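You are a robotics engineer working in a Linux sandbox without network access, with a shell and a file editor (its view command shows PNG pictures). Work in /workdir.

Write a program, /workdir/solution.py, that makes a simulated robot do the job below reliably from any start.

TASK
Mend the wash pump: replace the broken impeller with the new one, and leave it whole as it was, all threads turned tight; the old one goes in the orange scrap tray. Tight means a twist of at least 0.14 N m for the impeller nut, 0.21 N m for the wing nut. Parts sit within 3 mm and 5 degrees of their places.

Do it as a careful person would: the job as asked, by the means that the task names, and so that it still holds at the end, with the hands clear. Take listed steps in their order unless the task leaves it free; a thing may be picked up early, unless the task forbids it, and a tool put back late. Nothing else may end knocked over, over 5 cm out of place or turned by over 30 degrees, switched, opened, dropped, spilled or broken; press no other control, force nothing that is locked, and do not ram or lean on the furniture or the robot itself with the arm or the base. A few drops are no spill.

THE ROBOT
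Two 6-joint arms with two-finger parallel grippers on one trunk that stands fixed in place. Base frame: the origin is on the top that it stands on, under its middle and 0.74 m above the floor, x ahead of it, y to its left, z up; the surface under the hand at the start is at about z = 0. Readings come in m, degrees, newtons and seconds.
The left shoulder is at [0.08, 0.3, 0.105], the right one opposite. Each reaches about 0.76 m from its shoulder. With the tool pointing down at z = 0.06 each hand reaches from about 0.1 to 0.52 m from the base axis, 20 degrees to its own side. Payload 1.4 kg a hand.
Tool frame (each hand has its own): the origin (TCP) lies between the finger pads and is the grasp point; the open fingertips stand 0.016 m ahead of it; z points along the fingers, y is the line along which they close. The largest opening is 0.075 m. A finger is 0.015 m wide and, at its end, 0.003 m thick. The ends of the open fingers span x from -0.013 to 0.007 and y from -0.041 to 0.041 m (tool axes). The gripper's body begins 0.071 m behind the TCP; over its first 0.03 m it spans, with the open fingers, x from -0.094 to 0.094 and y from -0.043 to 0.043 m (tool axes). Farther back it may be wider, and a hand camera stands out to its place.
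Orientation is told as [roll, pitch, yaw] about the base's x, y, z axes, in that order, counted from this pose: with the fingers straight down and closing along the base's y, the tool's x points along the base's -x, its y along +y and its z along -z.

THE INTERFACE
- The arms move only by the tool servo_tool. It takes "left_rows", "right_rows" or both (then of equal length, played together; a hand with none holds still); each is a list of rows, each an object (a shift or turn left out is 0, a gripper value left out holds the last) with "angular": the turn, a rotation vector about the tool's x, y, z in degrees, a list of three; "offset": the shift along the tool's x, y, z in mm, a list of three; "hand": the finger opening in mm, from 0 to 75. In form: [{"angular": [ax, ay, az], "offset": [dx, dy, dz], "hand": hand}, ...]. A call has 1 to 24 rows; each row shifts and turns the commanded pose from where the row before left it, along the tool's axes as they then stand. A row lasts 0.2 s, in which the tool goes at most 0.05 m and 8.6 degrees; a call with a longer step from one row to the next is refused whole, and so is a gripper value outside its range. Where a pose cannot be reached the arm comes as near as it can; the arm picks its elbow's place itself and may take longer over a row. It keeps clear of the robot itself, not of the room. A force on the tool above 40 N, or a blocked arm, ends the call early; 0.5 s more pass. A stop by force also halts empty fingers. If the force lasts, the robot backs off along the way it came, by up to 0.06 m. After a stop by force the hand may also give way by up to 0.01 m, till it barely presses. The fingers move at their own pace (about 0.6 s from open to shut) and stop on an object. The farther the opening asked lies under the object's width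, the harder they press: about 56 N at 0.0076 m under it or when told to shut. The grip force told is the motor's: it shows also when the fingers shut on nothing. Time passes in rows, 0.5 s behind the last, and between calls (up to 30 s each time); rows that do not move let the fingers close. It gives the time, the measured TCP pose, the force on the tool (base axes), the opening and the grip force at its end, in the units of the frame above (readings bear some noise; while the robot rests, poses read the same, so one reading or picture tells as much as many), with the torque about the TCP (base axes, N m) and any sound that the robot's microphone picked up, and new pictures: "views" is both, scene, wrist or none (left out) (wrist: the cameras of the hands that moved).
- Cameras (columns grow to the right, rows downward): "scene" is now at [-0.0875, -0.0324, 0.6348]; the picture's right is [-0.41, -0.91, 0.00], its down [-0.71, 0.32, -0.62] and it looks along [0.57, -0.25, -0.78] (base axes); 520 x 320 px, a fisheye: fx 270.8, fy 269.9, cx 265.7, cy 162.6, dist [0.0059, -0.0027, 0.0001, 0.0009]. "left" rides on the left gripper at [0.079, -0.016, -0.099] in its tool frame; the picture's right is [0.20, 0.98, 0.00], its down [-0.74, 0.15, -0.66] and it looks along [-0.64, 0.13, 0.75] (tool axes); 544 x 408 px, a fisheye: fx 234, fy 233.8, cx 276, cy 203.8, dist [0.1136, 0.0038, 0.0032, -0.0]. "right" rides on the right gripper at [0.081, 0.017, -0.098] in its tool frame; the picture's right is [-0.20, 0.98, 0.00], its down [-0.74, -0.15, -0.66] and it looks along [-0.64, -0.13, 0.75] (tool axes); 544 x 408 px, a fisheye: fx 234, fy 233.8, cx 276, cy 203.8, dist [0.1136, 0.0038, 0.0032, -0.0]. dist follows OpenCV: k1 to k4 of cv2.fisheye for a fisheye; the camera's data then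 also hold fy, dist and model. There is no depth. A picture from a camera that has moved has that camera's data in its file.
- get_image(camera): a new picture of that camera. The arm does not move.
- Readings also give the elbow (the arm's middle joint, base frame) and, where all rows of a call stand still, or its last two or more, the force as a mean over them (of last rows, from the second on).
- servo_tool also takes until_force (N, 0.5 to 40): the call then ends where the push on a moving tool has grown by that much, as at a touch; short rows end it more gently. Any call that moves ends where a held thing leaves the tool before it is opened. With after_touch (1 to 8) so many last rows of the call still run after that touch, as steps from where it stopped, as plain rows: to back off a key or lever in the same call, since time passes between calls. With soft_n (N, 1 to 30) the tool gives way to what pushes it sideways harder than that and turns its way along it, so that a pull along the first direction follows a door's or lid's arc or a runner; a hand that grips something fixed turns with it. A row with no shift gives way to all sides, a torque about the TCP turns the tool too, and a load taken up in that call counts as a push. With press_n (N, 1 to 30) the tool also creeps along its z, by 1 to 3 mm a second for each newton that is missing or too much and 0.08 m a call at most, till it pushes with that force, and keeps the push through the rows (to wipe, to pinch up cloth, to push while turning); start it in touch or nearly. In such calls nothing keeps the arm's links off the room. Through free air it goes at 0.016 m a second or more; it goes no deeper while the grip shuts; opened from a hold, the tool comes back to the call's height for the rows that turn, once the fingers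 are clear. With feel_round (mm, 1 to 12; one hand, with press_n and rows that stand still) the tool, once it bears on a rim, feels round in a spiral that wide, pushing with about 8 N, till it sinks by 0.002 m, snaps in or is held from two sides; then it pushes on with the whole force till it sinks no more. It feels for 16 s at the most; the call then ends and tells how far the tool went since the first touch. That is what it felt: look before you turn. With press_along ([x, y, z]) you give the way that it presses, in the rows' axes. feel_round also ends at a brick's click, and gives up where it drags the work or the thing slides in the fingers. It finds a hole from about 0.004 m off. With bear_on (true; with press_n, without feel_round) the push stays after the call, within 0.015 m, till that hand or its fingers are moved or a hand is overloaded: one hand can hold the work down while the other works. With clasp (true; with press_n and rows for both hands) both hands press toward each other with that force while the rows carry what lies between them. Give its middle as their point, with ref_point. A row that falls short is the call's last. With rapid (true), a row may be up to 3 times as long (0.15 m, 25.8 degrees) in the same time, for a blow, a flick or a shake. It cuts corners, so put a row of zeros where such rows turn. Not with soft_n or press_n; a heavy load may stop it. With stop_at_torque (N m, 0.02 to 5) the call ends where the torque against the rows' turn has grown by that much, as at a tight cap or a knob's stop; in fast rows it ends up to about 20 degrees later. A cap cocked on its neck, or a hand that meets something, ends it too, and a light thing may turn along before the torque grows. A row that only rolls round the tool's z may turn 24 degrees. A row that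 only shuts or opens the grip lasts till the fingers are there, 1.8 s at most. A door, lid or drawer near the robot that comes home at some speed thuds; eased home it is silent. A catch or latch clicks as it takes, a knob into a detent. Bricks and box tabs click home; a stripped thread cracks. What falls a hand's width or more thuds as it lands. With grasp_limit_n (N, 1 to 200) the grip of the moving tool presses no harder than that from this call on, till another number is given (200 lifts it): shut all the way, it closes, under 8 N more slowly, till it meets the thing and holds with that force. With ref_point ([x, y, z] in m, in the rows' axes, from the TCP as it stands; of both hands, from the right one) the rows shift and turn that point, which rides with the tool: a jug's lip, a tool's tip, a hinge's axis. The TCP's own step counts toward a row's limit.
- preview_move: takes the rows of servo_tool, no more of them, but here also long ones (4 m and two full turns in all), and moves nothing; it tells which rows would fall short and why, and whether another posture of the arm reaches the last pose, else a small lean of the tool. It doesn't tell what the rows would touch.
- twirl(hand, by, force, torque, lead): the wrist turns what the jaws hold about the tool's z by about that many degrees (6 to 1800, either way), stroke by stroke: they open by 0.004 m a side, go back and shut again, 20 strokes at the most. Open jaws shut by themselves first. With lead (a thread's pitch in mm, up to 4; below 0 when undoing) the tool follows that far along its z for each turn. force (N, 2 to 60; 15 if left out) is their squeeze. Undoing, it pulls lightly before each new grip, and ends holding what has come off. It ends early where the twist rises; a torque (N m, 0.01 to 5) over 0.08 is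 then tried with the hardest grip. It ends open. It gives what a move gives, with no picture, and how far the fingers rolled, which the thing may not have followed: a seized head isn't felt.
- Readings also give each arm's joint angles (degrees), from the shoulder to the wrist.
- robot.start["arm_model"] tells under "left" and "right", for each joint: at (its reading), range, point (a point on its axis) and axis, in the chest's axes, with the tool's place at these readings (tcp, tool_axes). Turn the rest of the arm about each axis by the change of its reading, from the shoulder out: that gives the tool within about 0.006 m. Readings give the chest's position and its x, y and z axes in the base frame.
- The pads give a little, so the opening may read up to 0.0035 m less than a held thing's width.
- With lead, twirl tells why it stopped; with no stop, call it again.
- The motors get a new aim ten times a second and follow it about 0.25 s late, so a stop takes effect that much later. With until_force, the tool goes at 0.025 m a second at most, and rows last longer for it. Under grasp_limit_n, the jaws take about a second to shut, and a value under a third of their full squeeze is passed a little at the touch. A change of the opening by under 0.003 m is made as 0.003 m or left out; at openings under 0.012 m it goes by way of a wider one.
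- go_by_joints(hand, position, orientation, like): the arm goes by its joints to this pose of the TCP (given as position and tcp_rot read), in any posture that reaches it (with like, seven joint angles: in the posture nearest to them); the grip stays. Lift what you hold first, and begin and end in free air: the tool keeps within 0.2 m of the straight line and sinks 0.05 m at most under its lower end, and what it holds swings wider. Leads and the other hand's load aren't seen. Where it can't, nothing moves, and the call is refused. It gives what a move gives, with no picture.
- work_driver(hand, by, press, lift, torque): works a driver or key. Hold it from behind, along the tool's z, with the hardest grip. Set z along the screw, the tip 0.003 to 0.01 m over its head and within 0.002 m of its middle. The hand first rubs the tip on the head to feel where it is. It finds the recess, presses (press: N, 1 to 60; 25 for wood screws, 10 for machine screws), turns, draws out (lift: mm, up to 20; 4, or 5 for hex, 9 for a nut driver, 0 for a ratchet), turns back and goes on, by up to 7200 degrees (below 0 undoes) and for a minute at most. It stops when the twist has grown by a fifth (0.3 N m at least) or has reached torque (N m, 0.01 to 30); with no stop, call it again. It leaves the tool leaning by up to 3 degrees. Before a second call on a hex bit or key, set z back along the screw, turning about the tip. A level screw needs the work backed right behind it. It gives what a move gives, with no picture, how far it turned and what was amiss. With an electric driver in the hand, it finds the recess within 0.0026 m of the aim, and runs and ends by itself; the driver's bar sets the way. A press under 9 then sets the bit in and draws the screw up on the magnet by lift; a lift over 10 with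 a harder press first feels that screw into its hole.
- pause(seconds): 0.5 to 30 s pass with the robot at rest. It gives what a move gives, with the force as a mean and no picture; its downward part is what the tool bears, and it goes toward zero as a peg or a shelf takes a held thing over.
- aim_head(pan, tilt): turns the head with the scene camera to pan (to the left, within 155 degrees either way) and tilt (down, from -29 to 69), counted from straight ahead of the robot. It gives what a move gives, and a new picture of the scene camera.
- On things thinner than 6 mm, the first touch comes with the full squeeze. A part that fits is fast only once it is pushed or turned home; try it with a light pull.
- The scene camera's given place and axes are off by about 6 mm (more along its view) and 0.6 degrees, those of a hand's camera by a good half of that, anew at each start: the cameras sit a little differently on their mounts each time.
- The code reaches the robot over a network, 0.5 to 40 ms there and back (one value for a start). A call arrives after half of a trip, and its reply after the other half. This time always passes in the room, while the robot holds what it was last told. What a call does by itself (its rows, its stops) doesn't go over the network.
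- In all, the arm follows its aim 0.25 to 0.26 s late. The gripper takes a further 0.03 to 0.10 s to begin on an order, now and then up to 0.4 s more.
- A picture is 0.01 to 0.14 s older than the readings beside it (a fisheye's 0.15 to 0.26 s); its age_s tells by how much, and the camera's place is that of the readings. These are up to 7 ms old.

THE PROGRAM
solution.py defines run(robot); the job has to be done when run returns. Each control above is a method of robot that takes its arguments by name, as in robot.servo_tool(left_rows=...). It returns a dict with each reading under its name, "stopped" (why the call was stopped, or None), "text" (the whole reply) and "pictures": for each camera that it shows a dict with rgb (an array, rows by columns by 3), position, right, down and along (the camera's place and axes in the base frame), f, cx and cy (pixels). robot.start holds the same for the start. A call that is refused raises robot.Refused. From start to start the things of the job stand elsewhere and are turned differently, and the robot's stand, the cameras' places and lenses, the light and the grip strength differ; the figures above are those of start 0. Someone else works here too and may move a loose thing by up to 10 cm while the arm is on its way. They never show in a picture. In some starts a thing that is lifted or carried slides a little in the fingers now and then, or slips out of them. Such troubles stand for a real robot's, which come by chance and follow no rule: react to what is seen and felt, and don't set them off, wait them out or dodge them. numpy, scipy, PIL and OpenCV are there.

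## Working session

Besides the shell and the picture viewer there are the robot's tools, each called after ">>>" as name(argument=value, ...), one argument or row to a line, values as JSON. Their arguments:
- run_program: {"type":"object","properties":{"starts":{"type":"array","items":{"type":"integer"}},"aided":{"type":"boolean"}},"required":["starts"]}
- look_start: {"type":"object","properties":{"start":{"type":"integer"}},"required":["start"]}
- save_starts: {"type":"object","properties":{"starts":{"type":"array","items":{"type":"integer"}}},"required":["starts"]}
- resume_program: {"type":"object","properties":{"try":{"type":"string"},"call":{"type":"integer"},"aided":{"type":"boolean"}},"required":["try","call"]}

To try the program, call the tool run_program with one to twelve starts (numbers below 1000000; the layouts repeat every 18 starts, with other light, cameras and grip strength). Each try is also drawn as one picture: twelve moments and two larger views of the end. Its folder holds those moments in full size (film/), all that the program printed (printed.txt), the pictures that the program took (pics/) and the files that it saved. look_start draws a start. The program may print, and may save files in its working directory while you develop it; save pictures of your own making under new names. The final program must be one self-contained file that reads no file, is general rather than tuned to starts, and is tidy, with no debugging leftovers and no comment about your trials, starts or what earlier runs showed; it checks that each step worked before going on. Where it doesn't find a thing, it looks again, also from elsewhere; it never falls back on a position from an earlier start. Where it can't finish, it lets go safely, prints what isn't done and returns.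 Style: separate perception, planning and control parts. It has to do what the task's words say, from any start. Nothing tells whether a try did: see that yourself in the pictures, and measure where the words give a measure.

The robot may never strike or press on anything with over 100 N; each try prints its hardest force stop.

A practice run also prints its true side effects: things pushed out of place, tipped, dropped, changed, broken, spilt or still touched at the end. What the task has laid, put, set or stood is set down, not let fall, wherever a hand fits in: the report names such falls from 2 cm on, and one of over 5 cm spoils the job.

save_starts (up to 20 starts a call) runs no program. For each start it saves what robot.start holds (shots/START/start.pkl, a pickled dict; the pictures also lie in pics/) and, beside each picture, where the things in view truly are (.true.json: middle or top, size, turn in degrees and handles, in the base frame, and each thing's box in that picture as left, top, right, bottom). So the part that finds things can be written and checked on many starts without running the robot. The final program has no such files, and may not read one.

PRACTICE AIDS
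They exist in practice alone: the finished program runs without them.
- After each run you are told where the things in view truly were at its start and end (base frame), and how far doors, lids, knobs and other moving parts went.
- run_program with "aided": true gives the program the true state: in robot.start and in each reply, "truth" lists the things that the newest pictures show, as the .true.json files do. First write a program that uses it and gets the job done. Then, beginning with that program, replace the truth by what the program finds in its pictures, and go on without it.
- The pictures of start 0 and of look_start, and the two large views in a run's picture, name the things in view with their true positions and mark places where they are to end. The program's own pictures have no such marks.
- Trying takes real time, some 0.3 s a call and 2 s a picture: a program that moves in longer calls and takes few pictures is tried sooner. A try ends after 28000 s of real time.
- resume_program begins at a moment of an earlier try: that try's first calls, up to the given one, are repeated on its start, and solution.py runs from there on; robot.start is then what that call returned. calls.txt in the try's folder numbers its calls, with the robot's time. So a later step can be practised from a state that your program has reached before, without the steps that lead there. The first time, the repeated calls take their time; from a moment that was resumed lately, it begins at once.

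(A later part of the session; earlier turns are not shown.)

```bash
cd /workdir && cat src/k_mechanic.py src/l_job.py dev/tools.py dev/fake.py dev/crop.py dev/lab.py
```

```text
# ======================================================================================
# Control: taking parts, setting them down and fitting them
# ======================================================================================

def pitch_of(hold):
    """How far a hold is pitched about the line of closing."""
    return np.degrees(np.arcsin(hold[2, 0])) * -1


class Mechanic:
    def __init__(self, world, arms, lookout):
        self.world, self.arms, self.lookout, self.planner = world, arms, lookout, arms.planner

    def reach_for(self, part, destination):
        """Brings a hand over a part and makes sure of the part's place; gives the hand and its hold."""
        world = self.world
        seated = part.parent is world.pump
        for _ in range(4):
            plan = self.planner.grasp(part, destination) or self.planner.grasp(part, self.planner.on_board)
            if plan is None:
                raise Trouble(f'neither hand can take the {part.kind.name} and bring it on')
            hand, hold, planned = self.arms.hand_of(plan[0]), plan[1], part.place
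            if seated and part.kind.tight:
                spanner = Spanner(world, hand, part, pitch_of(hold))
                hold = inverse(planned) @ spanner.pose_at(spanner.first_twist)
            self.arms.travel(hand, raised(planned @ hold, part.kind.height - part.kind.tips + 20), part.kind.gape)
            self.lookout.spot(hand, world.pump if seated else part)
            self.square_up(part, planned)
            distance, angle = gap(planned, part.place)
            if distance < 8 and angle < 8:
                return hand, hold
        raise Trouble(f'the {part.kind.name} does not stay in its place')

    @staticmethod
    def square_up(part, planned):
        """Of the turns in which a part looks the same, keeps the one nearest to the planned one."""
        turned_by = yaw_of(inverse(planned) @ part.place)
        part.displace(upright(0, 0, 0, (wrap(turned_by, part.kind.period) if part.kind.period else 0) - turned_by))

    def close_in(self, hand, part, hold):
        """Lowers the open fingers round a part."""
        mark = self.world.pump if part.parent is self.world.pump else part
        if not hand.move(raised(part.place @ hold, 3), 8, until_force=15):
            raise Trouble(f'the fingers have met something beside the {part.kind.name}')
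        self.world.see(hand.look(), mark)
        hand.move(part.place @ hold, 3, trim=True)
        hand.settle()

    def pick(self, part, destination):
        """Takes a part off the pump or the table; gives the hand that holds it."""
        world, kind = self.world, part.kind
        hand, hold = self.reach_for(part, destination)
        self.close_in(hand, part, hold)
        seated = part.parent is world.pump
        if seated and kind.tight:
            part.landmark = False
            Spanner(world, hand, part, pitch_of(hold)).undo()
            lift = 0
        else:
            hand.grip(kind.width - 4.5)
            lift = kind.entry + 4 if seated else 10
        if not hand.holds(kind):
            part.lost = True
            raise Trouble(f'the fingers have missed the {kind.name}')
        start = hand.aimed
        part.take(hand.tool)
        hand.load = part
        if seated:
            world.pump.loosen((0.3, 0.3, 0, 0, 0, 0.2))
        for _ in range(4):
            if not lift or hand.move(raised(start, lift), 4, until_force=15):
                break
        else:
            raise Trouble(f'the {kind.name} is stuck')
        self.arms.rise(hand, 15)
        world.see(hand.look(), part)
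        return hand

    def let_go(self, hand, opening):
        hand.load = None
        hand.grip(opening)

    def lower_until_borne(self, hand, at):
        """Lowers a part in steps until something bears it; gives the height at which that happened."""
        hand.move(at(5), 10)
        free = hand.force[2]
        for height in (1, -2, -4.5, -7, -9.5, -12):
            if not hand.move(at(height), 2, until_force=8) or hand.force[2] - free > 4 and height < 0:
                break
        return (inverse(at(0)) @ hand.place)[:3, 3] @ at(0)[2, :3]

    def set_down(self, hand, part, place, opening):
        def at(height):
            return raised(place @ inverse(part.T), height)

        if self.lower_until_borne(hand, at) > 5:
            raise Trouble(f'something is in the way of the {part.kind.name}')
        self.let_go(hand, opening)
        part.stand()
        self.arms.rise(hand, part.kind.height - part.kind.tips + 22)
        self.lookout.spot(hand, part)

    def park(self, hand, part, place):
        world = self.world
        self.arms.travel(hand, raised(place @ inverse(part.T), 35))
        view = hand.look()
        world.see(view, part)
        world.map_board(view, np.hypot(*(world.cells - place[:3, 3])[:, :2].T) < part.kind.radius + 25)
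        if not self.planner.has_room(part, place, self.planner.obstacles(part)):
            raise Trouble(f'the place for the {part.kind.name} is not free')
        self.set_down(hand, part, place, part.kind.gape)

    def scrap(self, hand, part, place):
        world = self.world
        for _ in range(4):
            self.arms.travel(hand, raised(place @ inverse(part.T), 50))
            world.see(self.lookout.spot(hand, world.tray), part)
            planned, place = place, self.planner.in_tray(hand.tool, part, inverse(part.T))
            if place is None:
                raise Trouble('the tray is out of reach')
            if flat_distance(planned[:3, 3], place[:3, 3]) < 8:
                self.set_down(hand, part, shifted(planned, place[:3, 3] - planned[:3, 3]), part.kind.width + 12)
                if flat_distance(part.position, world.tray.position) > 45:
                    raise Trouble(f'the {part.kind.name} is not in the tray')
                return
        raise Trouble('the tray does not stay in its place')

    def slide_on(self, hand, part, place):
        """Lowers a part over its guides as far as it should go."""
        world, kind = self.world, part.kind
        on_pump, rest = inverse(world.pump.place) @ place, THREAD if kind.tight else 0.0

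        def at(height):
            return world.pump.place @ raised(on_pump, height) @ inverse(part.T)

        def take_aim():
            view = hand.look()
            return all([world.see(view, world.pump), world.see(view, part)])

        self.arms.travel(hand, at(max(kind.entry, STUD_TOP - on_pump[2, 3]) + 12))
        view = self.lookout.spot(hand, world.pump)
        world.see(view, part)
        self.arms.go(hand, at(kind.entry + 8))
        for attempt in range(4):
            take_aim()
            for height in (5, 3.5, 2.2, 1.5, 1.0):
                hand.move(at(kind.entry + height), 2, trim=True)
                if height < 3 and np.hypot(*world.off_seat(part)[:2, 3]) < 0.45:
                    break
            free = hand.force[2]
            if hand.move(at(kind.entry - 3), 1.5, trim=True, until_force=9):
                hand.move(at(rest - 1.5), 1.5 if kind.tight else 3, until_force=12)
            hand.tool.strain()
            world.pump.loosen((0.3, 0.3, 0, 0, 0, 0.2))
            take_aim()
            hand.tool.strain()
            if world.off_seat(part)[2, 3] < rest + 2:
                return
            hand.move(at(kind.entry + 7), 4)
        raise Trouble(f'the {kind.name} does not go on')

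    def fit(self, hand, part, place):
        world, kind = self.world, part.kind
        self.slide_on(hand, part, place)
        pitch, off = pitch_of(inverse(part.T)), world.off_seat(part)
        hand.load = None
        if kind.tight:
            part.put(world.pump, part.seat @ upright(0, 0, THREAD, yaw_of(off)), (0.1, 0.1, 0.1, 0.1, 0.1, 3))
            part.unwound = THREAD
            Spanner(world, hand, part, pitch).do_up()
        else:
            part.put(world.pump, part.seat @ upright(*off[:2, 3], 0, yaw_of(off)), (0.7, 0.7, 0.7, 0.7, 0.7, 0.7))
        hand.grip(kind.gape)
        self.arms.rise(hand, kind.height - kind.tips + 20)
        view = self.lookout.spot(hand, world.pump)
        if not kind.tight:
            if not world.see(view, part):
                part.lost = True
                raise Trouble(f'the {kind.name} has not stayed on the pump')
            off = world.off_seat(part)
            if np.linalg.norm(off[:3, 3]) > 2.5 or tilt_of(off) > 3.5:
                raise Trouble(f'the {kind.name} does not sit right')
            part.landmark = kind is HOUSING

    def back_off(self):
        """After a trouble: lets go of what is not carried, and gets clear of the work."""
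        for hand in self.arms.hands:
            if not hand.retired:
                try:
                    if hand.load is None and hand.opening < 70:
                        hand.grip(min(75, max(hand.opening + 16, 42)))
                    self.arms.rise(hand, min(50, max(0, self.arms.WAITING_HEIGHT - hand.place[2, 3])))
                except Trouble as trouble:
                    print(f'Also, {trouble}.')


# ======================================================================================
# The job
# ======================================================================================

class Job:
    ATTEMPTS = 6

    def __init__(self, robot):
        self.robot, self.world = robot, World()
        self.arms = Arms(robot, self.world)
        self.lookout = Lookout(robot, self.world, self.arms)
        self.mechanic = Mechanic(self.world, self.arms, self.lookout)
        self.done = 0

    def steps(self):
        world = self.world
        steps = [('find the pump', self.lookout.survey), ('learn how the hands are off', self.lookout.calibrate)]
        steps += [(f'take off the {part.kind.name}', partial(self.take_off, part))
                  for part in world.nuts + [world.housing, world.ring, world.cap]]
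        steps += [('put the old impeller in the tray', self.scrap)]
        steps += [(f'fit the {part.kind.name}', partial(self.fit, part))
                  for part in [world.new, world.cap, world.ring, world.housing] + world.nuts[::-1]]
        return steps + [('take the hands away', self.withdraw)]

    def bring(self, part, destination, deliver):
        """Takes a part from wherever it is and delivers it; a hold that will not do is changed on the board."""
        planner = self.arms.planner
        for thing in (self.world.pump, part):
            if thing.lost:
                self.lookout.find(thing)
        for _ in range(3):
            hand = self.arms.hand_of(part.parent) if part.held else self.mechanic.pick(part, destination)
            place = destination(hand.tool, part, inverse(part.T))
            if place is not None:
                return deliver(hand, part, place)
            place = planner.on_board(hand.tool, part, inverse(part.T))
            if place is None:
                break
            self.mechanic.park(hand, part, place)
        raise Trouble(f'the {part.kind.name} cannot be brought to its place')

    def take_off(self, part):
        self.bring(part, self.arms.planner.on_board, self.mechanic.park)

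    def scrap(self):
        if self.world.tray.lost:
            self.lookout.find(self.world.tray)
        self.bring(self.world.old, self.arms.planner.in_tray, self.mechanic.scrap)

    def fit(self, part):
        self.bring(part, self.arms.planner.on_pump, self.mechanic.fit)

    def withdraw(self):
        for hand in self.arms.hands:
            self.arms.retire(hand)

    def attempt(self, name, action):
        """Tries a step until it works; tells whether it did."""
        for _ in range(self.ATTEMPTS):
            try:
                action()
                return True
            except (Trouble, self.robot.Refused) as trouble:
                print(f'Trying to {name}: {trouble}.')
                self.mechanic.back_off()
        return False

    def give_up(self):
        """Sets down what a hand still holds and takes the hands away."""
        for hand in self.arms.hands:
            if hand.load:
                self.attempt(f'set down the {hand.load.kind.name}', partial(self.take_off, hand.load))
        self.attempt('take the hands away', self.withdraw)

    def run(self):
        steps = self.steps()
        while self.done < len(steps) and self.attempt(*steps[self.done]):
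            self.done += 1
        if self.done == len(steps):
            print('The pump is mended.')
        else:
            self.give_up()
            print('Not done: ' + '; '.join(name for name, _ in steps[self.done:]) + '.')


def run(robot):
    Job(robot).run()
import os,sys,pickle,glob,json
def load_src(names=None):
    code=''.join(open(f).read() for f in sorted(glob.glob('/workdir/src/*.py')) if names is None or os.path.basename(f)[0] in names)
    return code
def draw(view,pts,S=2,col=(0,0,255),im=None,gamma=0.75):
    import cv2,numpy as np
    if im is None: im=cv2.resize((255*(view.rgb[...,::-1]/255)**gamma).astype(np.uint8),None,fx=S,fy=S,interpolation=cv2.INTER_CUBIC)
    for u in view.project(pts):
        if np.abs(u).max()<2000: cv2.circle(im,tuple(int(a) for a in np.round(((u+.5)*S-.5)*16)),12,col,-1,cv2.LINE_AA,4)
    return im
def tile(ims,cols,out):
    import cv2,numpy as np
    h=max(i.shape[0] for i in ims); w=max(i.shape[1] for i in ims); rows=(len(ims)+cols-1)//cols
    M=np.zeros((rows*h,cols*w,3),np.uint8)
    for k,i in enumerate(ims): M[(k//cols)*h:(k//cols)*h+i.shape[0],(k%cols)*w:(k%cols)*w+i.shape[1]]=i
    cv2.imwrite(out,M)
def bundle(G,build,dims,free,items,reaches=(4,3,2,1.5,1.5),verbose=True):
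    """items: list of dict(view,T,cov,screen,[arg]); refines dims[free] and poses"""
    import numpy as np
    nudge,carry,inverse,step_of=G['nudge'],G['carry'],G['inverse'],G['step_of']
    d0=dict(dims)
    for it in items: it.setdefault('T0',it['T'])
    for reach in reaches:
        H=np.eye(len(free))*0.02; g=np.array([d0[k]-dims[k] for k in free])*0.02; sup=[]
        cache={}
        def shapes(arg):
            if repr(arg) not in cache:
                a=() if arg is None else (arg,)
                cache[repr(arg)]=[build(dims,*a)]+[build({**dims,k:dims[k]+0.01},*a) for k in free]
            return cache[repr(arg)]
        for it in items:
            sh=shapes(it.get('arg')); v=it['view']
            F=G['Fitter'](v,sh[0],it.get('screen') or G['Shape'](),it['T0'],it['cov']); fit=F.refine(it['T'],(reach,reach)); it['T']=T=fit.T; it['fit']=fit; it['F']=F; sup.append(fit.support)
            eye=inverse(T)[:3,3]; E=sh[0].edges_from(eye)
            ok=v.shows(carry(T,E[:,:3]),F.screen)&~sh[0].hides(E[:,:3],eye)
            if ok.sum()<8: continue
            px,n=F.lay(E[ok],T); off,cl=F.search(px,n,E[ok][:,6],reach); w=cl/(1+(off/(reach/2.5))**2)**2/.36
            A=np.einsum('nij,ni->nj',F.rates(E[ok],T),n)
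            B=np.array([((v.project(carry(T,s.edges_from(eye)[ok][:,:3]))-px)*n).sum(1)/0.01 for s in sh[1:]]).T
            AA=A.T@(A*w[:,None])+F.prior; AB=A.T@(B*w[:,None]); a=A.T@(w*off)-F.prior@step_of(inverse(it['T0'])@T)
            H+=B.T@(B*w[:,None])-AB.T@np.linalg.solve(AA,AB); g+=B.T@(w*off)-AB.T@np.linalg.solve(AA,a)
        s=np.linalg.solve(H,g)
        for k,x in zip(free,s): dims[k]+=float(np.clip(x,-3,3))
        if verbose: print(round(np.mean(sup),3),{k:round(dims[k],2) for k in free})
    if verbose: print('sd',dict(zip(free,np.sqrt(np.diag(np.linalg.inv(H))).round(2).tolist())))
    return dims

def offline(run,files,upto=10**6,quiet=True,patch=None):
    """replays a try through sources + dev files; returns the globals"""
    import io,contextlib
    G={}; exec(load_src()+''.join(open('/workdir/'+f).read() for f in files),G); G['REPLAY']=(run,upto); G['OFFLINE']=True
    if patch: patch(G)
    class Stub:
        class Refused(Exception): pass
    try:
        with contextlib.redirect_stdout(io.StringIO() if quiet else sys.stdout): G['run'](Stub())
    except AttributeError as e:
        if 'Stub' not in str(e): raise
    return G
"""A kinematic stand-in for the robot, to catch slips of the pen before a real try."""
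import pickle,json,sys,numpy as np
G={}; exec(open('/workdir/solution.py').read(),G)
globals().update({k:v for k,v in G.items() if not k.startswith('__')})
class Fake:
    class Refused(Exception): pass
    def __init__(s,n):
        s.start=pickle.load(open(f'/workdir/shots/{n}/start.pkl','rb')); s.start['truth']=json.load(open(f'/workdir/shots/{n}/pics/000_scene.true.json'))['things']
        s.r={k:v for k,v in s.start.items() if k!='pictures'}; s.T={}; s.M={}; s.t=0
        for h in ('left','right'):
            s.T[h]=pose(np.array(s.r[h+'_position'])*1000,Rotation.from_euler('xyz',s.r[h+'_tcp_rot'],degrees=True).as_matrix()@TOOL_DOWN); s.M[h]=inverse(s.T[h])@View(s.start['pictures'][h]).given
    def reply(s):
        for h,T in s.T.items(): s.r[h+'_position']=T[:3,3]/1000; s.r[h+'_tcp_rot']=Rotation.from_matrix(T[:3,:3]@TOOL_DOWN).as_euler('xyz',degrees=True)
        s.r['t']=s.t; s.r['text']=''; return dict(s.r)
    def servo_tool(s,**kw):
        for h in s.T:
            rows=kw.get(h+'_rows',[]); assert len(rows)<=24; k=3 if kw.get('rapid') else 1
            for r in rows:
                o,a=r.get('offset',[0,0,0]),r.get('angular',[0,0,0]); assert np.linalg.norm(o)<=50*k and np.linalg.norm(a)<=8.6*k,r
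                s.T[h]=s.T[h]@nudge(np.r_[o,a]); s.t+=.2
                if 'hand' in r: assert 0<=r['hand']<=75; s.r[h+'_opening']=max(r['hand'],13)/1000; s.t+=.3
        s.t+=.5; return s.reply()
    def twirl(s,**kw): s.t+=10; return s.reply()
    def get_image(s,camera):
        p=dict(s.start['pictures'][camera]); p['rgb']=np.full_like(p['rgb'],90)
        if camera in s.T:
            C=s.T[camera]@s.M[camera]; p.update(position=C[:3,3]/1000,right=C[:3,0],down=C[:3,1],along=C[:3,2])
        return dict(s.reply(),pictures={camera:p})
import os; os.chdir('/tmp'); F=Fake(int(sys.argv[1])); G['OFFLINE']=True
if G.get('REPLAY'):
    r=[e for e in pickle.load(open(f"/workdir/runs/{G['REPLAY'][0]}/log.pkl",'rb'))[:G['REPLAY'][1]+1] if 'left_position' in e['r']][-1]['r']
    for h in F.T: F.T[h]=pose(np.array(r[h+'_position'])*1000,Rotation.from_euler('xyz',r[h+'_tcp_rot'],degrees=True).as_matrix()@TOOL_DOWN); F.r[h+'_opening']=r[h+'_opening']
F.r['truth']=F.r['truth']+[dict(name='impeller nut',centre=[0,0,0],yaw=0,foot_top_z=[0,0])]
G['run'](F)
"""crop.py try out cols scale half  'python filter on e'  [x y z]: crops around a base point (or the fingers)"""
import pickle,cv2,numpy as np,sys
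sys.path.insert(0,'/workdir/dev')
from tools import *
exec(load_src('abcd'))
run,out,cols,S,half,flt=sys.argv[1:7]; S=float(S); half=int(half)
L=pickle.load(open(f'/workdir/runs/{run}/log.pkl','rb')); ims=[]
for e in L:
    for cam,p in e['r'].get('pictures',{}).items():
        n=e['n']; tag=e['tag']
        if not eval(flt): continue
        v=View(p); c=v.pixels(np.array([float(a) for a in sys.argv[7:10]])) if len(sys.argv)>7 else np.array([280,175.])
        c=np.clip(np.round(c).astype(int),half,v.size-half)
        im=p['rgb'][c[1]-half:c[1]+half,c[0]-half:c[0]+half,::-1]; im=cv2.resize((255*(im/255)**.7).astype(np.uint8),None,fx=S,fy=S,interpolation=cv2.INTER_CUBIC)
        cv2.putText(im,f'{n}{cam[0]}',(5,20),0,.7,(0,255,255),2); ims.append(im)
print(len(ims)); tile(ims,int(cols),out)

# ---------------------------------------------------------------- dev helpers
import pickle, time
np.set_printoptions(precision=2, suppress=True, linewidth=200)
LOG=[]; SEEN=[]
class Spy:
    """wraps the robot: logs every call; replays the first calls of an earlier try"""
    def __init__(s, robot, replay=None, upto=0):
        s.old=pickle.load(open(f'/workdir/runs/{replay}/log.pkl','rb'))[:upto+1] if replay else []
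        s.robot=robot; s.start=s.old[0]['r'] if replay else robot.start; s.Refused=robot.Refused; s.truth={}; s.n=0; s.tag=''; s.wall=0; s.note('start',{},s.start)
    @property
    def live(s): return s.n+1>=len(s.old)
    def note(s,name,kw,r):
        s.last=r
        if r.get('truth'): s.truth=r['truth']
        LOG.append(dict(n=s.n,name=name,kw=kw,tag=s.tag,r={k:v for k,v in r.items()}))
        for l in r.get('text','').split('\n'):
            if not l.startswith(('t:','left_','right_','chest','head pan','left joints','right joints','taken')) and l: print('   !',s.n,l[:300])
        if r.get('stopped'): print('   ! stopped',s.n,r['stopped'])
    def __getattr__(s,name):
        def g(**kw):
            if not s.live:
                e=s.old[s.n+1]; assert e['name']==name,(s.n,e['name'],name); r=e['r']
                if s.n+2==len(s.old): print('=========== live from here')
            else:
                t0=time.time(); r=getattr(s.robot,name)(**kw); s.wall+=time.time()-t0
            s.n+=1; s.note(name,kw,r); return r
        return g
    def things(s,name): return [t for t in s.truth if t['name']==name]
    def near(s,name,p):
        ts=s.things(name)
        if not ts: return None
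        t=min(ts,key=lambda t:flat_distance(np.array(t['centre'])*1000,p))
        return f"{name} c{np.array(t['centre'])*1000} yaw {t['yaw']} tilt {t.get('tilt')} z{np.array(t['foot_top_z'])*1000}"
def dump():
    if not globals().get('OFFLINE'): pickle.dump(LOG,open('log.pkl','wb'))
def show(h,tag=''):
    T=h.place; e=step_of(inverse(h.reading)@h.aim); R=h.reading[:3,:3]
    print(f"#{h.robot.n} [{h.reply['t']:.1f} w{h.robot.wall:.0f}] {tag} {h.side[0]} p{T[:3,3]} yaw {heading(-T[:3,0]):.1f} lag{R@e[:3]}{R@e[3:]} F{h.force} T{h.torque} open {h.opening:.1f} gf {h.squeeze} q{h.tool.angles.round(0)}")
def leaned(h,T,lean):
    return turned(T,lean*direction(h.bearing(T[:3,3])-90),T[:3,3])
def reach(h,T,margin=2):
    for lean in range(0,45,2):
        if h.tool.slack(leaned(h,T,lean))>=margin: return leaned(h,T,lean)
    raise Trouble('no reach')
def goq(h,*Ts,opening=None): return h.swing([h.tool.angles_for(reach(h,T)) for T in Ts],opening)
NOISE=(0.15,0.15,0.15,0.08,0.08,0.12)
def see(h,view,frame,shape,others=(),need=0.5,yaws=(0,),absorb=True):
    B=frame.belief
    screen=Shape().add(gripper_screen(h.opening,2.5),inverse(h.camera.T))
    for f,s in others: screen.add(s,inverse(h.camera.place)@f.place,False)
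    T,C=B.expect(frame,h.camera,NOISE)
    F=Fitter(view,shape,T,C,screen); fit=F.best()
    for y in yaws[1:]:
        F2=Fitter(view,shape,T@upright(0,0,0,y),C,screen); f2=F2.best()
        if f2.support>fit.support: fit=F.refine(f2.T,(2,1.5))
    d=step_of(inverse(T)@fit.T)
    print(f'   see sup {fit.support:.2f} n {fit.count} d{d} sd{np.sqrt(np.diag(C))}')
    if fit.support>need and absorb: B.absorb(frame,h.camera,NOISE,fit); view.place=h.camera.place
    SEEN.append(dict(n=h.robot.n,tag=h.robot.tag,side=h.side,view=view,T=fit.T,cov=C,screen=screen,name=getattr(frame,'name',''),fit=fit,angles=h.tool.angles))
    return fit
def see_fingers(h):
    B=h.camera.belief; view=h.look(); N=(0.1,0.1,0.1,0.05,0.05,0.05)
    T,C=B.expect(h.tool,h.camera,N); F=Fitter(view,finger_edges(h.opening,h.mount[:3,3]),T,C); fit=F.best(5)
    print(f'   fingers sup {fit.support:.2f} n {fit.count} d{step_of(inverse(T)@fit.T)}')
    if fit.support>0.5: B.absorb(h.tool,h.camera,N,fit)
    print('   mount',step_of(h.camera.T@inverse(h.mount)), h.camera.T[:3,3]-h.mount[:3,3])
def pump_shape(nuts=(0,1,2),housing=True):
    s=motor_shape()
    if housing: s.add(housing_shape(),pose((0,0,PLATE)))
    for k in nuts: s.add(wing_nut_shape(),upright(*(STUDS[k]+(PLATE+EAR)*UP),90))
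    return s
def calibrate(h,pump,shape,fingers=True):
    c=pump.position*[1,1,0]; b=h.bearing(c); u=direction(b)
    sg=1 if h.side=='left' else -1
    if fingers:
        goq(h,down((300,sg*280,170),0))
        for o in (15,45,75): h.grip(o); see_fingers(h)
    for k,(a,z,yaw) in enumerate([(-20,190,0),(-10,175,-80),(-20,165,0),(-10,175,80),(-40,185,30)]):
        goq(h,down(c+a*u+z*UP,b+yaw)); show(h,'cal'); see(h,h.look(),pump,shape,yaws=(0,-5,5) if k==0 else (0,))
        print('   dq',h.tool.errors[:6],'pump',pump.position,yaw_of(pump.place))
```

```bash
cd /workdir && ls runs | head -40; ls runs/009*/ runs/009*/pics | head -60; head -20 runs/009*/calls.txt | cut -c1-200; python3 - <<'E'
import pickle,glob
f=sorted(glob.glob('/workdir/runs/009*/log.pkl'))[0]
L=pickle.load(open(f,'rb'))
print(len(L))
for e in L[-8:]:
    print(e['n'],e['name'],str(e['kw'])[:100],list(e['r'].keys()))
    print(e['r']['text'][:900])
    break
import collections
c=collections.Counter()
for f in sorted(glob.glob('/workdir/runs/00[5-9]*/log.pkl')):
    for e in pickle.load(open(f,'rb')):
        if e['r'].get('stopped'): c[str(e['r']['stopped'])[:150]]+=1
print(c)
E
```

```text
002_start0
003_start0
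003_start1
003_start5
004_start1
005_start1
006_start1
007_start0
007_start1
007_start5
008_start5
009_start5
010_start1
010_start12
010_start14
010_start15
010_start3
010_start6
runs/009_start5/:
calls.txt
film
film.png
log.pkl
pics
printed.txt
solution.py

runs/009_start5/pics:
277_scene.json
277_scene.png
279_left.json
279_left.png
281_left.json
281_left.png
286_left.json
286_left.png
288_left.json
288_left.png
291_left.json
291_left.png
293_left.json
293_left.png
295_left.json
295_left.png
301_left.json
301_left.png
303_left.json
303_left.png
305_left.json
305_left.png
308_right.json
308_right.png
310_right.json
310_right.png
316_right.json
316_right.png
330_right.json
330_right.png
337_right.json
337_right.png
340_right.json
340_right.png
343_right.json
343_right.png
346_right.json
346_right.png
348_right.json
348_right.png
354_right.json
354_right.png
356_right.json
356_right.png
358_right.json
358_right.png
360_right.json
360_right.png
362_right.json
362_right.png
1 1.8 s servo_tool
2 3.3 s servo_tool
3 3.3 s get_image
4 4.7 s servo_tool
5 4.7 s get_image
6 6.1 s servo_tool
7 6.1 s get_image
8 9.6 s servo_tool
9 9.6 s get_image
10 13.2 s servo_tool
11 13.2 s get_image
12 16.6 s servo_tool
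13 16.6 s get_image
14 19.9 s servo_tool
15 19.9 s get_image
16 22.3 s servo_tool
17 22.3 s get_image
18 23.8 s servo_tool
19 23.8 s get_image
20 25.4 s servo_tool
392
384 servo_tool {'right_rows': [{'offset': [2.5073060298130656, -4.176722834500339, 0.036201940922367726], 'angular' ['stopped', 'text', 't', 'left_position', 'left_tcp_rot', 'left_wrist_force', 'left_wrist_torque', 'left_opening', 'left_grasp_force', 'left_joint angles', 'left_elbow', 'right_position', 'right_tcp_rot', 'right_wrist_force', 'right_wrist_torque', 'right_opening', 'right_grasp_force', 'right_joint angles', 'right_elbow', "right joints allow a turn about the tool's z of", 'chest position', 'chest axes', 'head pan, tilt', 'truth', 'pictures']
t: 858.8
left_position: [0.2948, 0.3792, 0.1516]
left_tcp_rot: [-0.4, 1.7, -4.0]
left_wrist_force: [0.5, 0.1, -0.2]
left_wrist_torque: [-0.03, -0.01, -0.04]
left_opening: 0.0572
left_grasp_force: 0.1
left_joint angles: [-15.2, 5.4, 0.0, 93.2, 83.1, 90.2, -19.2]
left_elbow: [0.1031, 0.312, 0.3678]
right_position: [0.2132, -0.1699, 0.0526]
right_tcp_rot: [1.0, -2.0, 49.0]
right_wrist_force: [1.7, 0.6, -0.7]
right_wrist_torque: [-0.05, 0.03, -0.01]
right_opening: 0.0749
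right_grasp_force: 0.0
right_joint angles: [41.0, -5.3, 0.0, 126.0, 57.5, 88.7, -7.9]
right_elbow: [0.057, -0.303, 0.3679]
right joints allow a turn about the tool's z of: [130.0, -120.0]
chest position: [-0.0001, -0.0001, 0.1051]
chest axes: [[1.0, 0.0, 0.0], [0.0, 1.0, 0.0], [0.0, 0.0, 1.0]]
head pan, tilt: [-23.1, 68.8]
Counter({"stopped in row 4 (right hand): the force on the tool changed by as much as was asked; the commanded pose now lies on the row's line, as far along as t": 4, 'stopped in row 2 (left hand): the force on the tool passed its limit at 55 N (the readings are from after the stop); the commanded pose is now the mea': 1, "stopped in row 3 (left hand): the force on the tool changed by as much as was asked; the commanded pose now lies on the row's line, as far along as th": 1, 'stopped in row 16 (right hand): the force on the tool passed its limit at 46 N (the readings are from after the stop); the commanded pose is now the m': 1, 'stopped in row 4 (right hand): the held thing left the tool; the commanded pose is now the measured one': 1, "stopped in row 3 (right hand): the force on the tool changed by as much as was asked; the commanded pose now lies on the row's line, as far along as t": 1})
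```

```bash
cd /workdir && python3 - <<'E'
import pickle,glob
import collections
c=collections.Counter(); keys=collections.Counter(); ex={}
for f in sorted(glob.glob('/workdir/runs/00[2-9]*/log.pkl')):
    for e in pickle.load(open(f,'rb')):
        if e['r'].get('stopped'): c[str(e['r']['stopped'])]+=1
        for k in e['r']: keys[k]+=1; ex[k]=e['r'][k]
        for l in e['r'].get('text','').split('\n'):
            if not l.startswith(('t:','left_','right_','chest','head pan','left joints','right joints','taken')) and l: c['TEXT '+l[:300]]+=1
for k,v in c.items(): print(v,k)
print(keys)
for k in ex:
    if k not in('pictures','truth','text','arm_model'): print(k,ex[k])
E
grep -h "Refused\|refused" runs/*/printed.txt | head
```

```text
Traceback (most recent call last):
  File "<stdin>", line 6, in <module>
KeyError: 'r'
```

```bash
cd /workdir && python3 - <<'E'
import pickle,glob
import collections
c=collections.Counter(); keys=collections.Counter(); ex={}
for f in sorted(glob.glob('/workdir/runs/00[3-9]*/log.pkl')):
    for e in pickle.load(open(f,'rb')):
        if 'r' not in e: continue
        if e['r'].get('stopped'): c[str(e['r']['stopped'])]+=1
        for k in e['r']: keys[k]+=1; ex[k]=e['r'][k]
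        for l in e['r'].get('text','').split('\n'):
            if not l.startswith(('t:','left_','right_','chest','head pan','left joints','right joints','taken')) and l: c['TEXT '+l[:300]]+=1
for k,v in c.items(): print(v,k)
print(keys)
for k in ex:
    if k not in('pictures','truth','text','arm_model'): print(k,ex[k])
E
grep -h "Refused\|refused" runs/*/printed.txt | head
```

```text
1 stopped in row 2 (left hand): the force on the tool passed its limit at 55 N (the readings are from after the stop); the commanded pose is now the measured one
1 TEXT left hand out of reach, approached as far as the arm can: row 1 (row 1: the arm would meet the robot's body; short by 0.014 m and 0.0 degrees)
14 TEXT stops so far: 1, the hardest at 55 N
1 TEXT stopped in row 2 (left hand): the force on the tool passed its limit at 55 N (the readings are from after the stop); the commanded pose is now the measured one
1 stopped in row 3 (left hand): the force on the tool changed by as much as was asked; the commanded pose now lies on the row's line, as far along as the tool got
1 TEXT stopped in row 3 (left hand): the force on the tool changed by as much as was asked; the commanded pose now lies on the row's line, as far along as the tool got
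1 stopped in row 16 (right hand): the force on the tool passed its limit at 46 N (the readings are from after the stop); the commanded pose is now the measured one
1 TEXT right hand out of reach, approached as far as the arm can: row 16 (row 16: the arm would meet the robot's body; short by 0.009 m and 1.0 degrees)
5 TEXT stops so far: 2, the hardest at 55 N
1 TEXT stopped in row 16 (right hand): the force on the tool passed its limit at 46 N (the readings are from after the stop); the commanded pose is now the measured one
1 TEXT fingers rolled: -460.0
2 TEXT strokes: 7
1 TEXT fingers rolled: -420.0
1 TEXT fingers rolled: -360.0
1 TEXT strokes: 6
4 stopped in row 4 (right hand): the force on the tool changed by as much as was asked; the commanded pose now lies on the row's line, as far along as the tool got
4 TEXT stopped in row 4 (right hand): the force on the tool changed by as much as was asked; the commanded pose now lies on the row's line, as far along as the tool got
1 stopped in row 4 (right hand): the held thing left the tool; the commanded pose is now the measured one
1 TEXT stopped in row 4 (right hand): the held thing left the tool; the commanded pose is now the measured one
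1 stopped in row 3 (right hand): the force on the tool changed by as much as was asked; the commanded pose now lies on the row's line, as far along as the tool got
1 TEXT stopped in row 3 (right hand): the force on the tool changed by as much as was asked; the commanded pose now lies on the row's line, as far along as the tool got
Counter({'stopped': 1377, 'text': 1377, 'truth': 1377, 'pictures': 1377, 't': 945, 'left_position': 945, 'left_tcp_rot': 945, 'left_wrist_force': 945, 'left_wrist_torque': 945, 'left_opening': 945, 'left_grasp_force': 945, 'left_joint angles': 945, 'left_elbow': 945, 'right_position': 945, 'right_tcp_rot': 945, 'right_wrist_force': 945, 'right_wrist_torque': 945, 'right_opening': 945, 'right_grasp_force': 945, 'right_joint angles': 945, 'right_elbow': 945, 'chest position': 945, 'chest axes': 945, 'head pan, tilt': 945, 'left_mean force': 740, 'right_mean force': 740, "right joints allow a turn about the tool's z of": 493, "left joints allow a turn about the tool's z of": 442, 'taken': 432, 'stops so far': 19, 'arm_model': 7, 'stopped in row 4 (right hand)': 5, 'fingers rolled': 3, 'strokes': 3, 'left hand out of reach, approached as far as the arm can': 1, 'stopped in row 2 (left hand)': 1, 'stopped in row 3 (left hand)': 1, 'right hand out of reach, approached as far as the arm can': 1, 'stopped in row 16 (right hand)': 1, 'stopped in row 3 (right hand)': 1})
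stopped None
t 875.1
left_position [0.2948, 0.3792, 0.1516]
left_tcp_rot [-0.4, 1.7, -4.0]
left_wrist_force [0.6, 0.1, 0.3]
left_wrist_torque [-0.01, -0.01, 0.03]
left_opening 0.0572
left_grasp_force 0.0
left_joint angles [-15.2, 5.4, 0.0, 93.2, 83.1, 90.2, -19.2]
left_elbow [0.1031, 0.312, 0.3678]
right_position [0.307, -0.3654, 0.154]
right_tcp_rot [0.4, -2.1, -0.2]
right_wrist_force [0.8, -0.1, 0.8]
right_wrist_torque [0.0, 0.0, -0.04]
right_opening 0.0749
right_grasp_force 0.1
right_joint angles [-13.2, 4.2, 0.0, 93.3, 80.5, 89.1, -13.0]
right_elbow [0.098, -0.3091, 0.3681]
chest position [-0.0001, -0.0001, 0.1051]
chest axes [[1.0, 0.0, 0.0], [0.0, 1.0, 0.0], [0.0, 0.0, 1.0]]
head pan, tilt [-23.1, 68.8]
left_mean force [0.12, 0.16, 0.16]
right_mean force [0.21, 0.02, 0.78]
right joints allow a turn about the tool's z of [140.0, -110.0]
taken 
left joints allow a turn about the tool's z of [100.0, -140.0]
left hand out of reach, approached as far as the arm can row 1 (row 1: the arm would meet the robot's body; short by 0.014 m and 0.0 degrees)
stops so far 2, the hardest at 55 N
stopped in row 2 (left hand) the force on the tool passed its limit at 55 N (the readings are from after the stop); the commanded pose is now the measured one
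stopped in row 3 (left hand) the force on the tool changed by as much as was asked; the commanded pose now lies on the row's line, as far along as the tool got
right hand out of reach, approached as far as the arm can row 16 (row 16: the arm would meet the robot's body; short by 0.009 m and 1.0 degrees)
stopped in row 16 (right hand) the force on the tool passed its limit at 46 N (the readings are from after the stop); the commanded pose is now the measured one
fingers rolled -360.0
strokes 6
stopped in row 4 (right hand) the held thing left the tool; the commanded pose is now the measured one
stopped in row 3 (right hand) the force on the tool changed by as much as was asked; the commanded pose now lies on the row's line, as far along as the tool got
```

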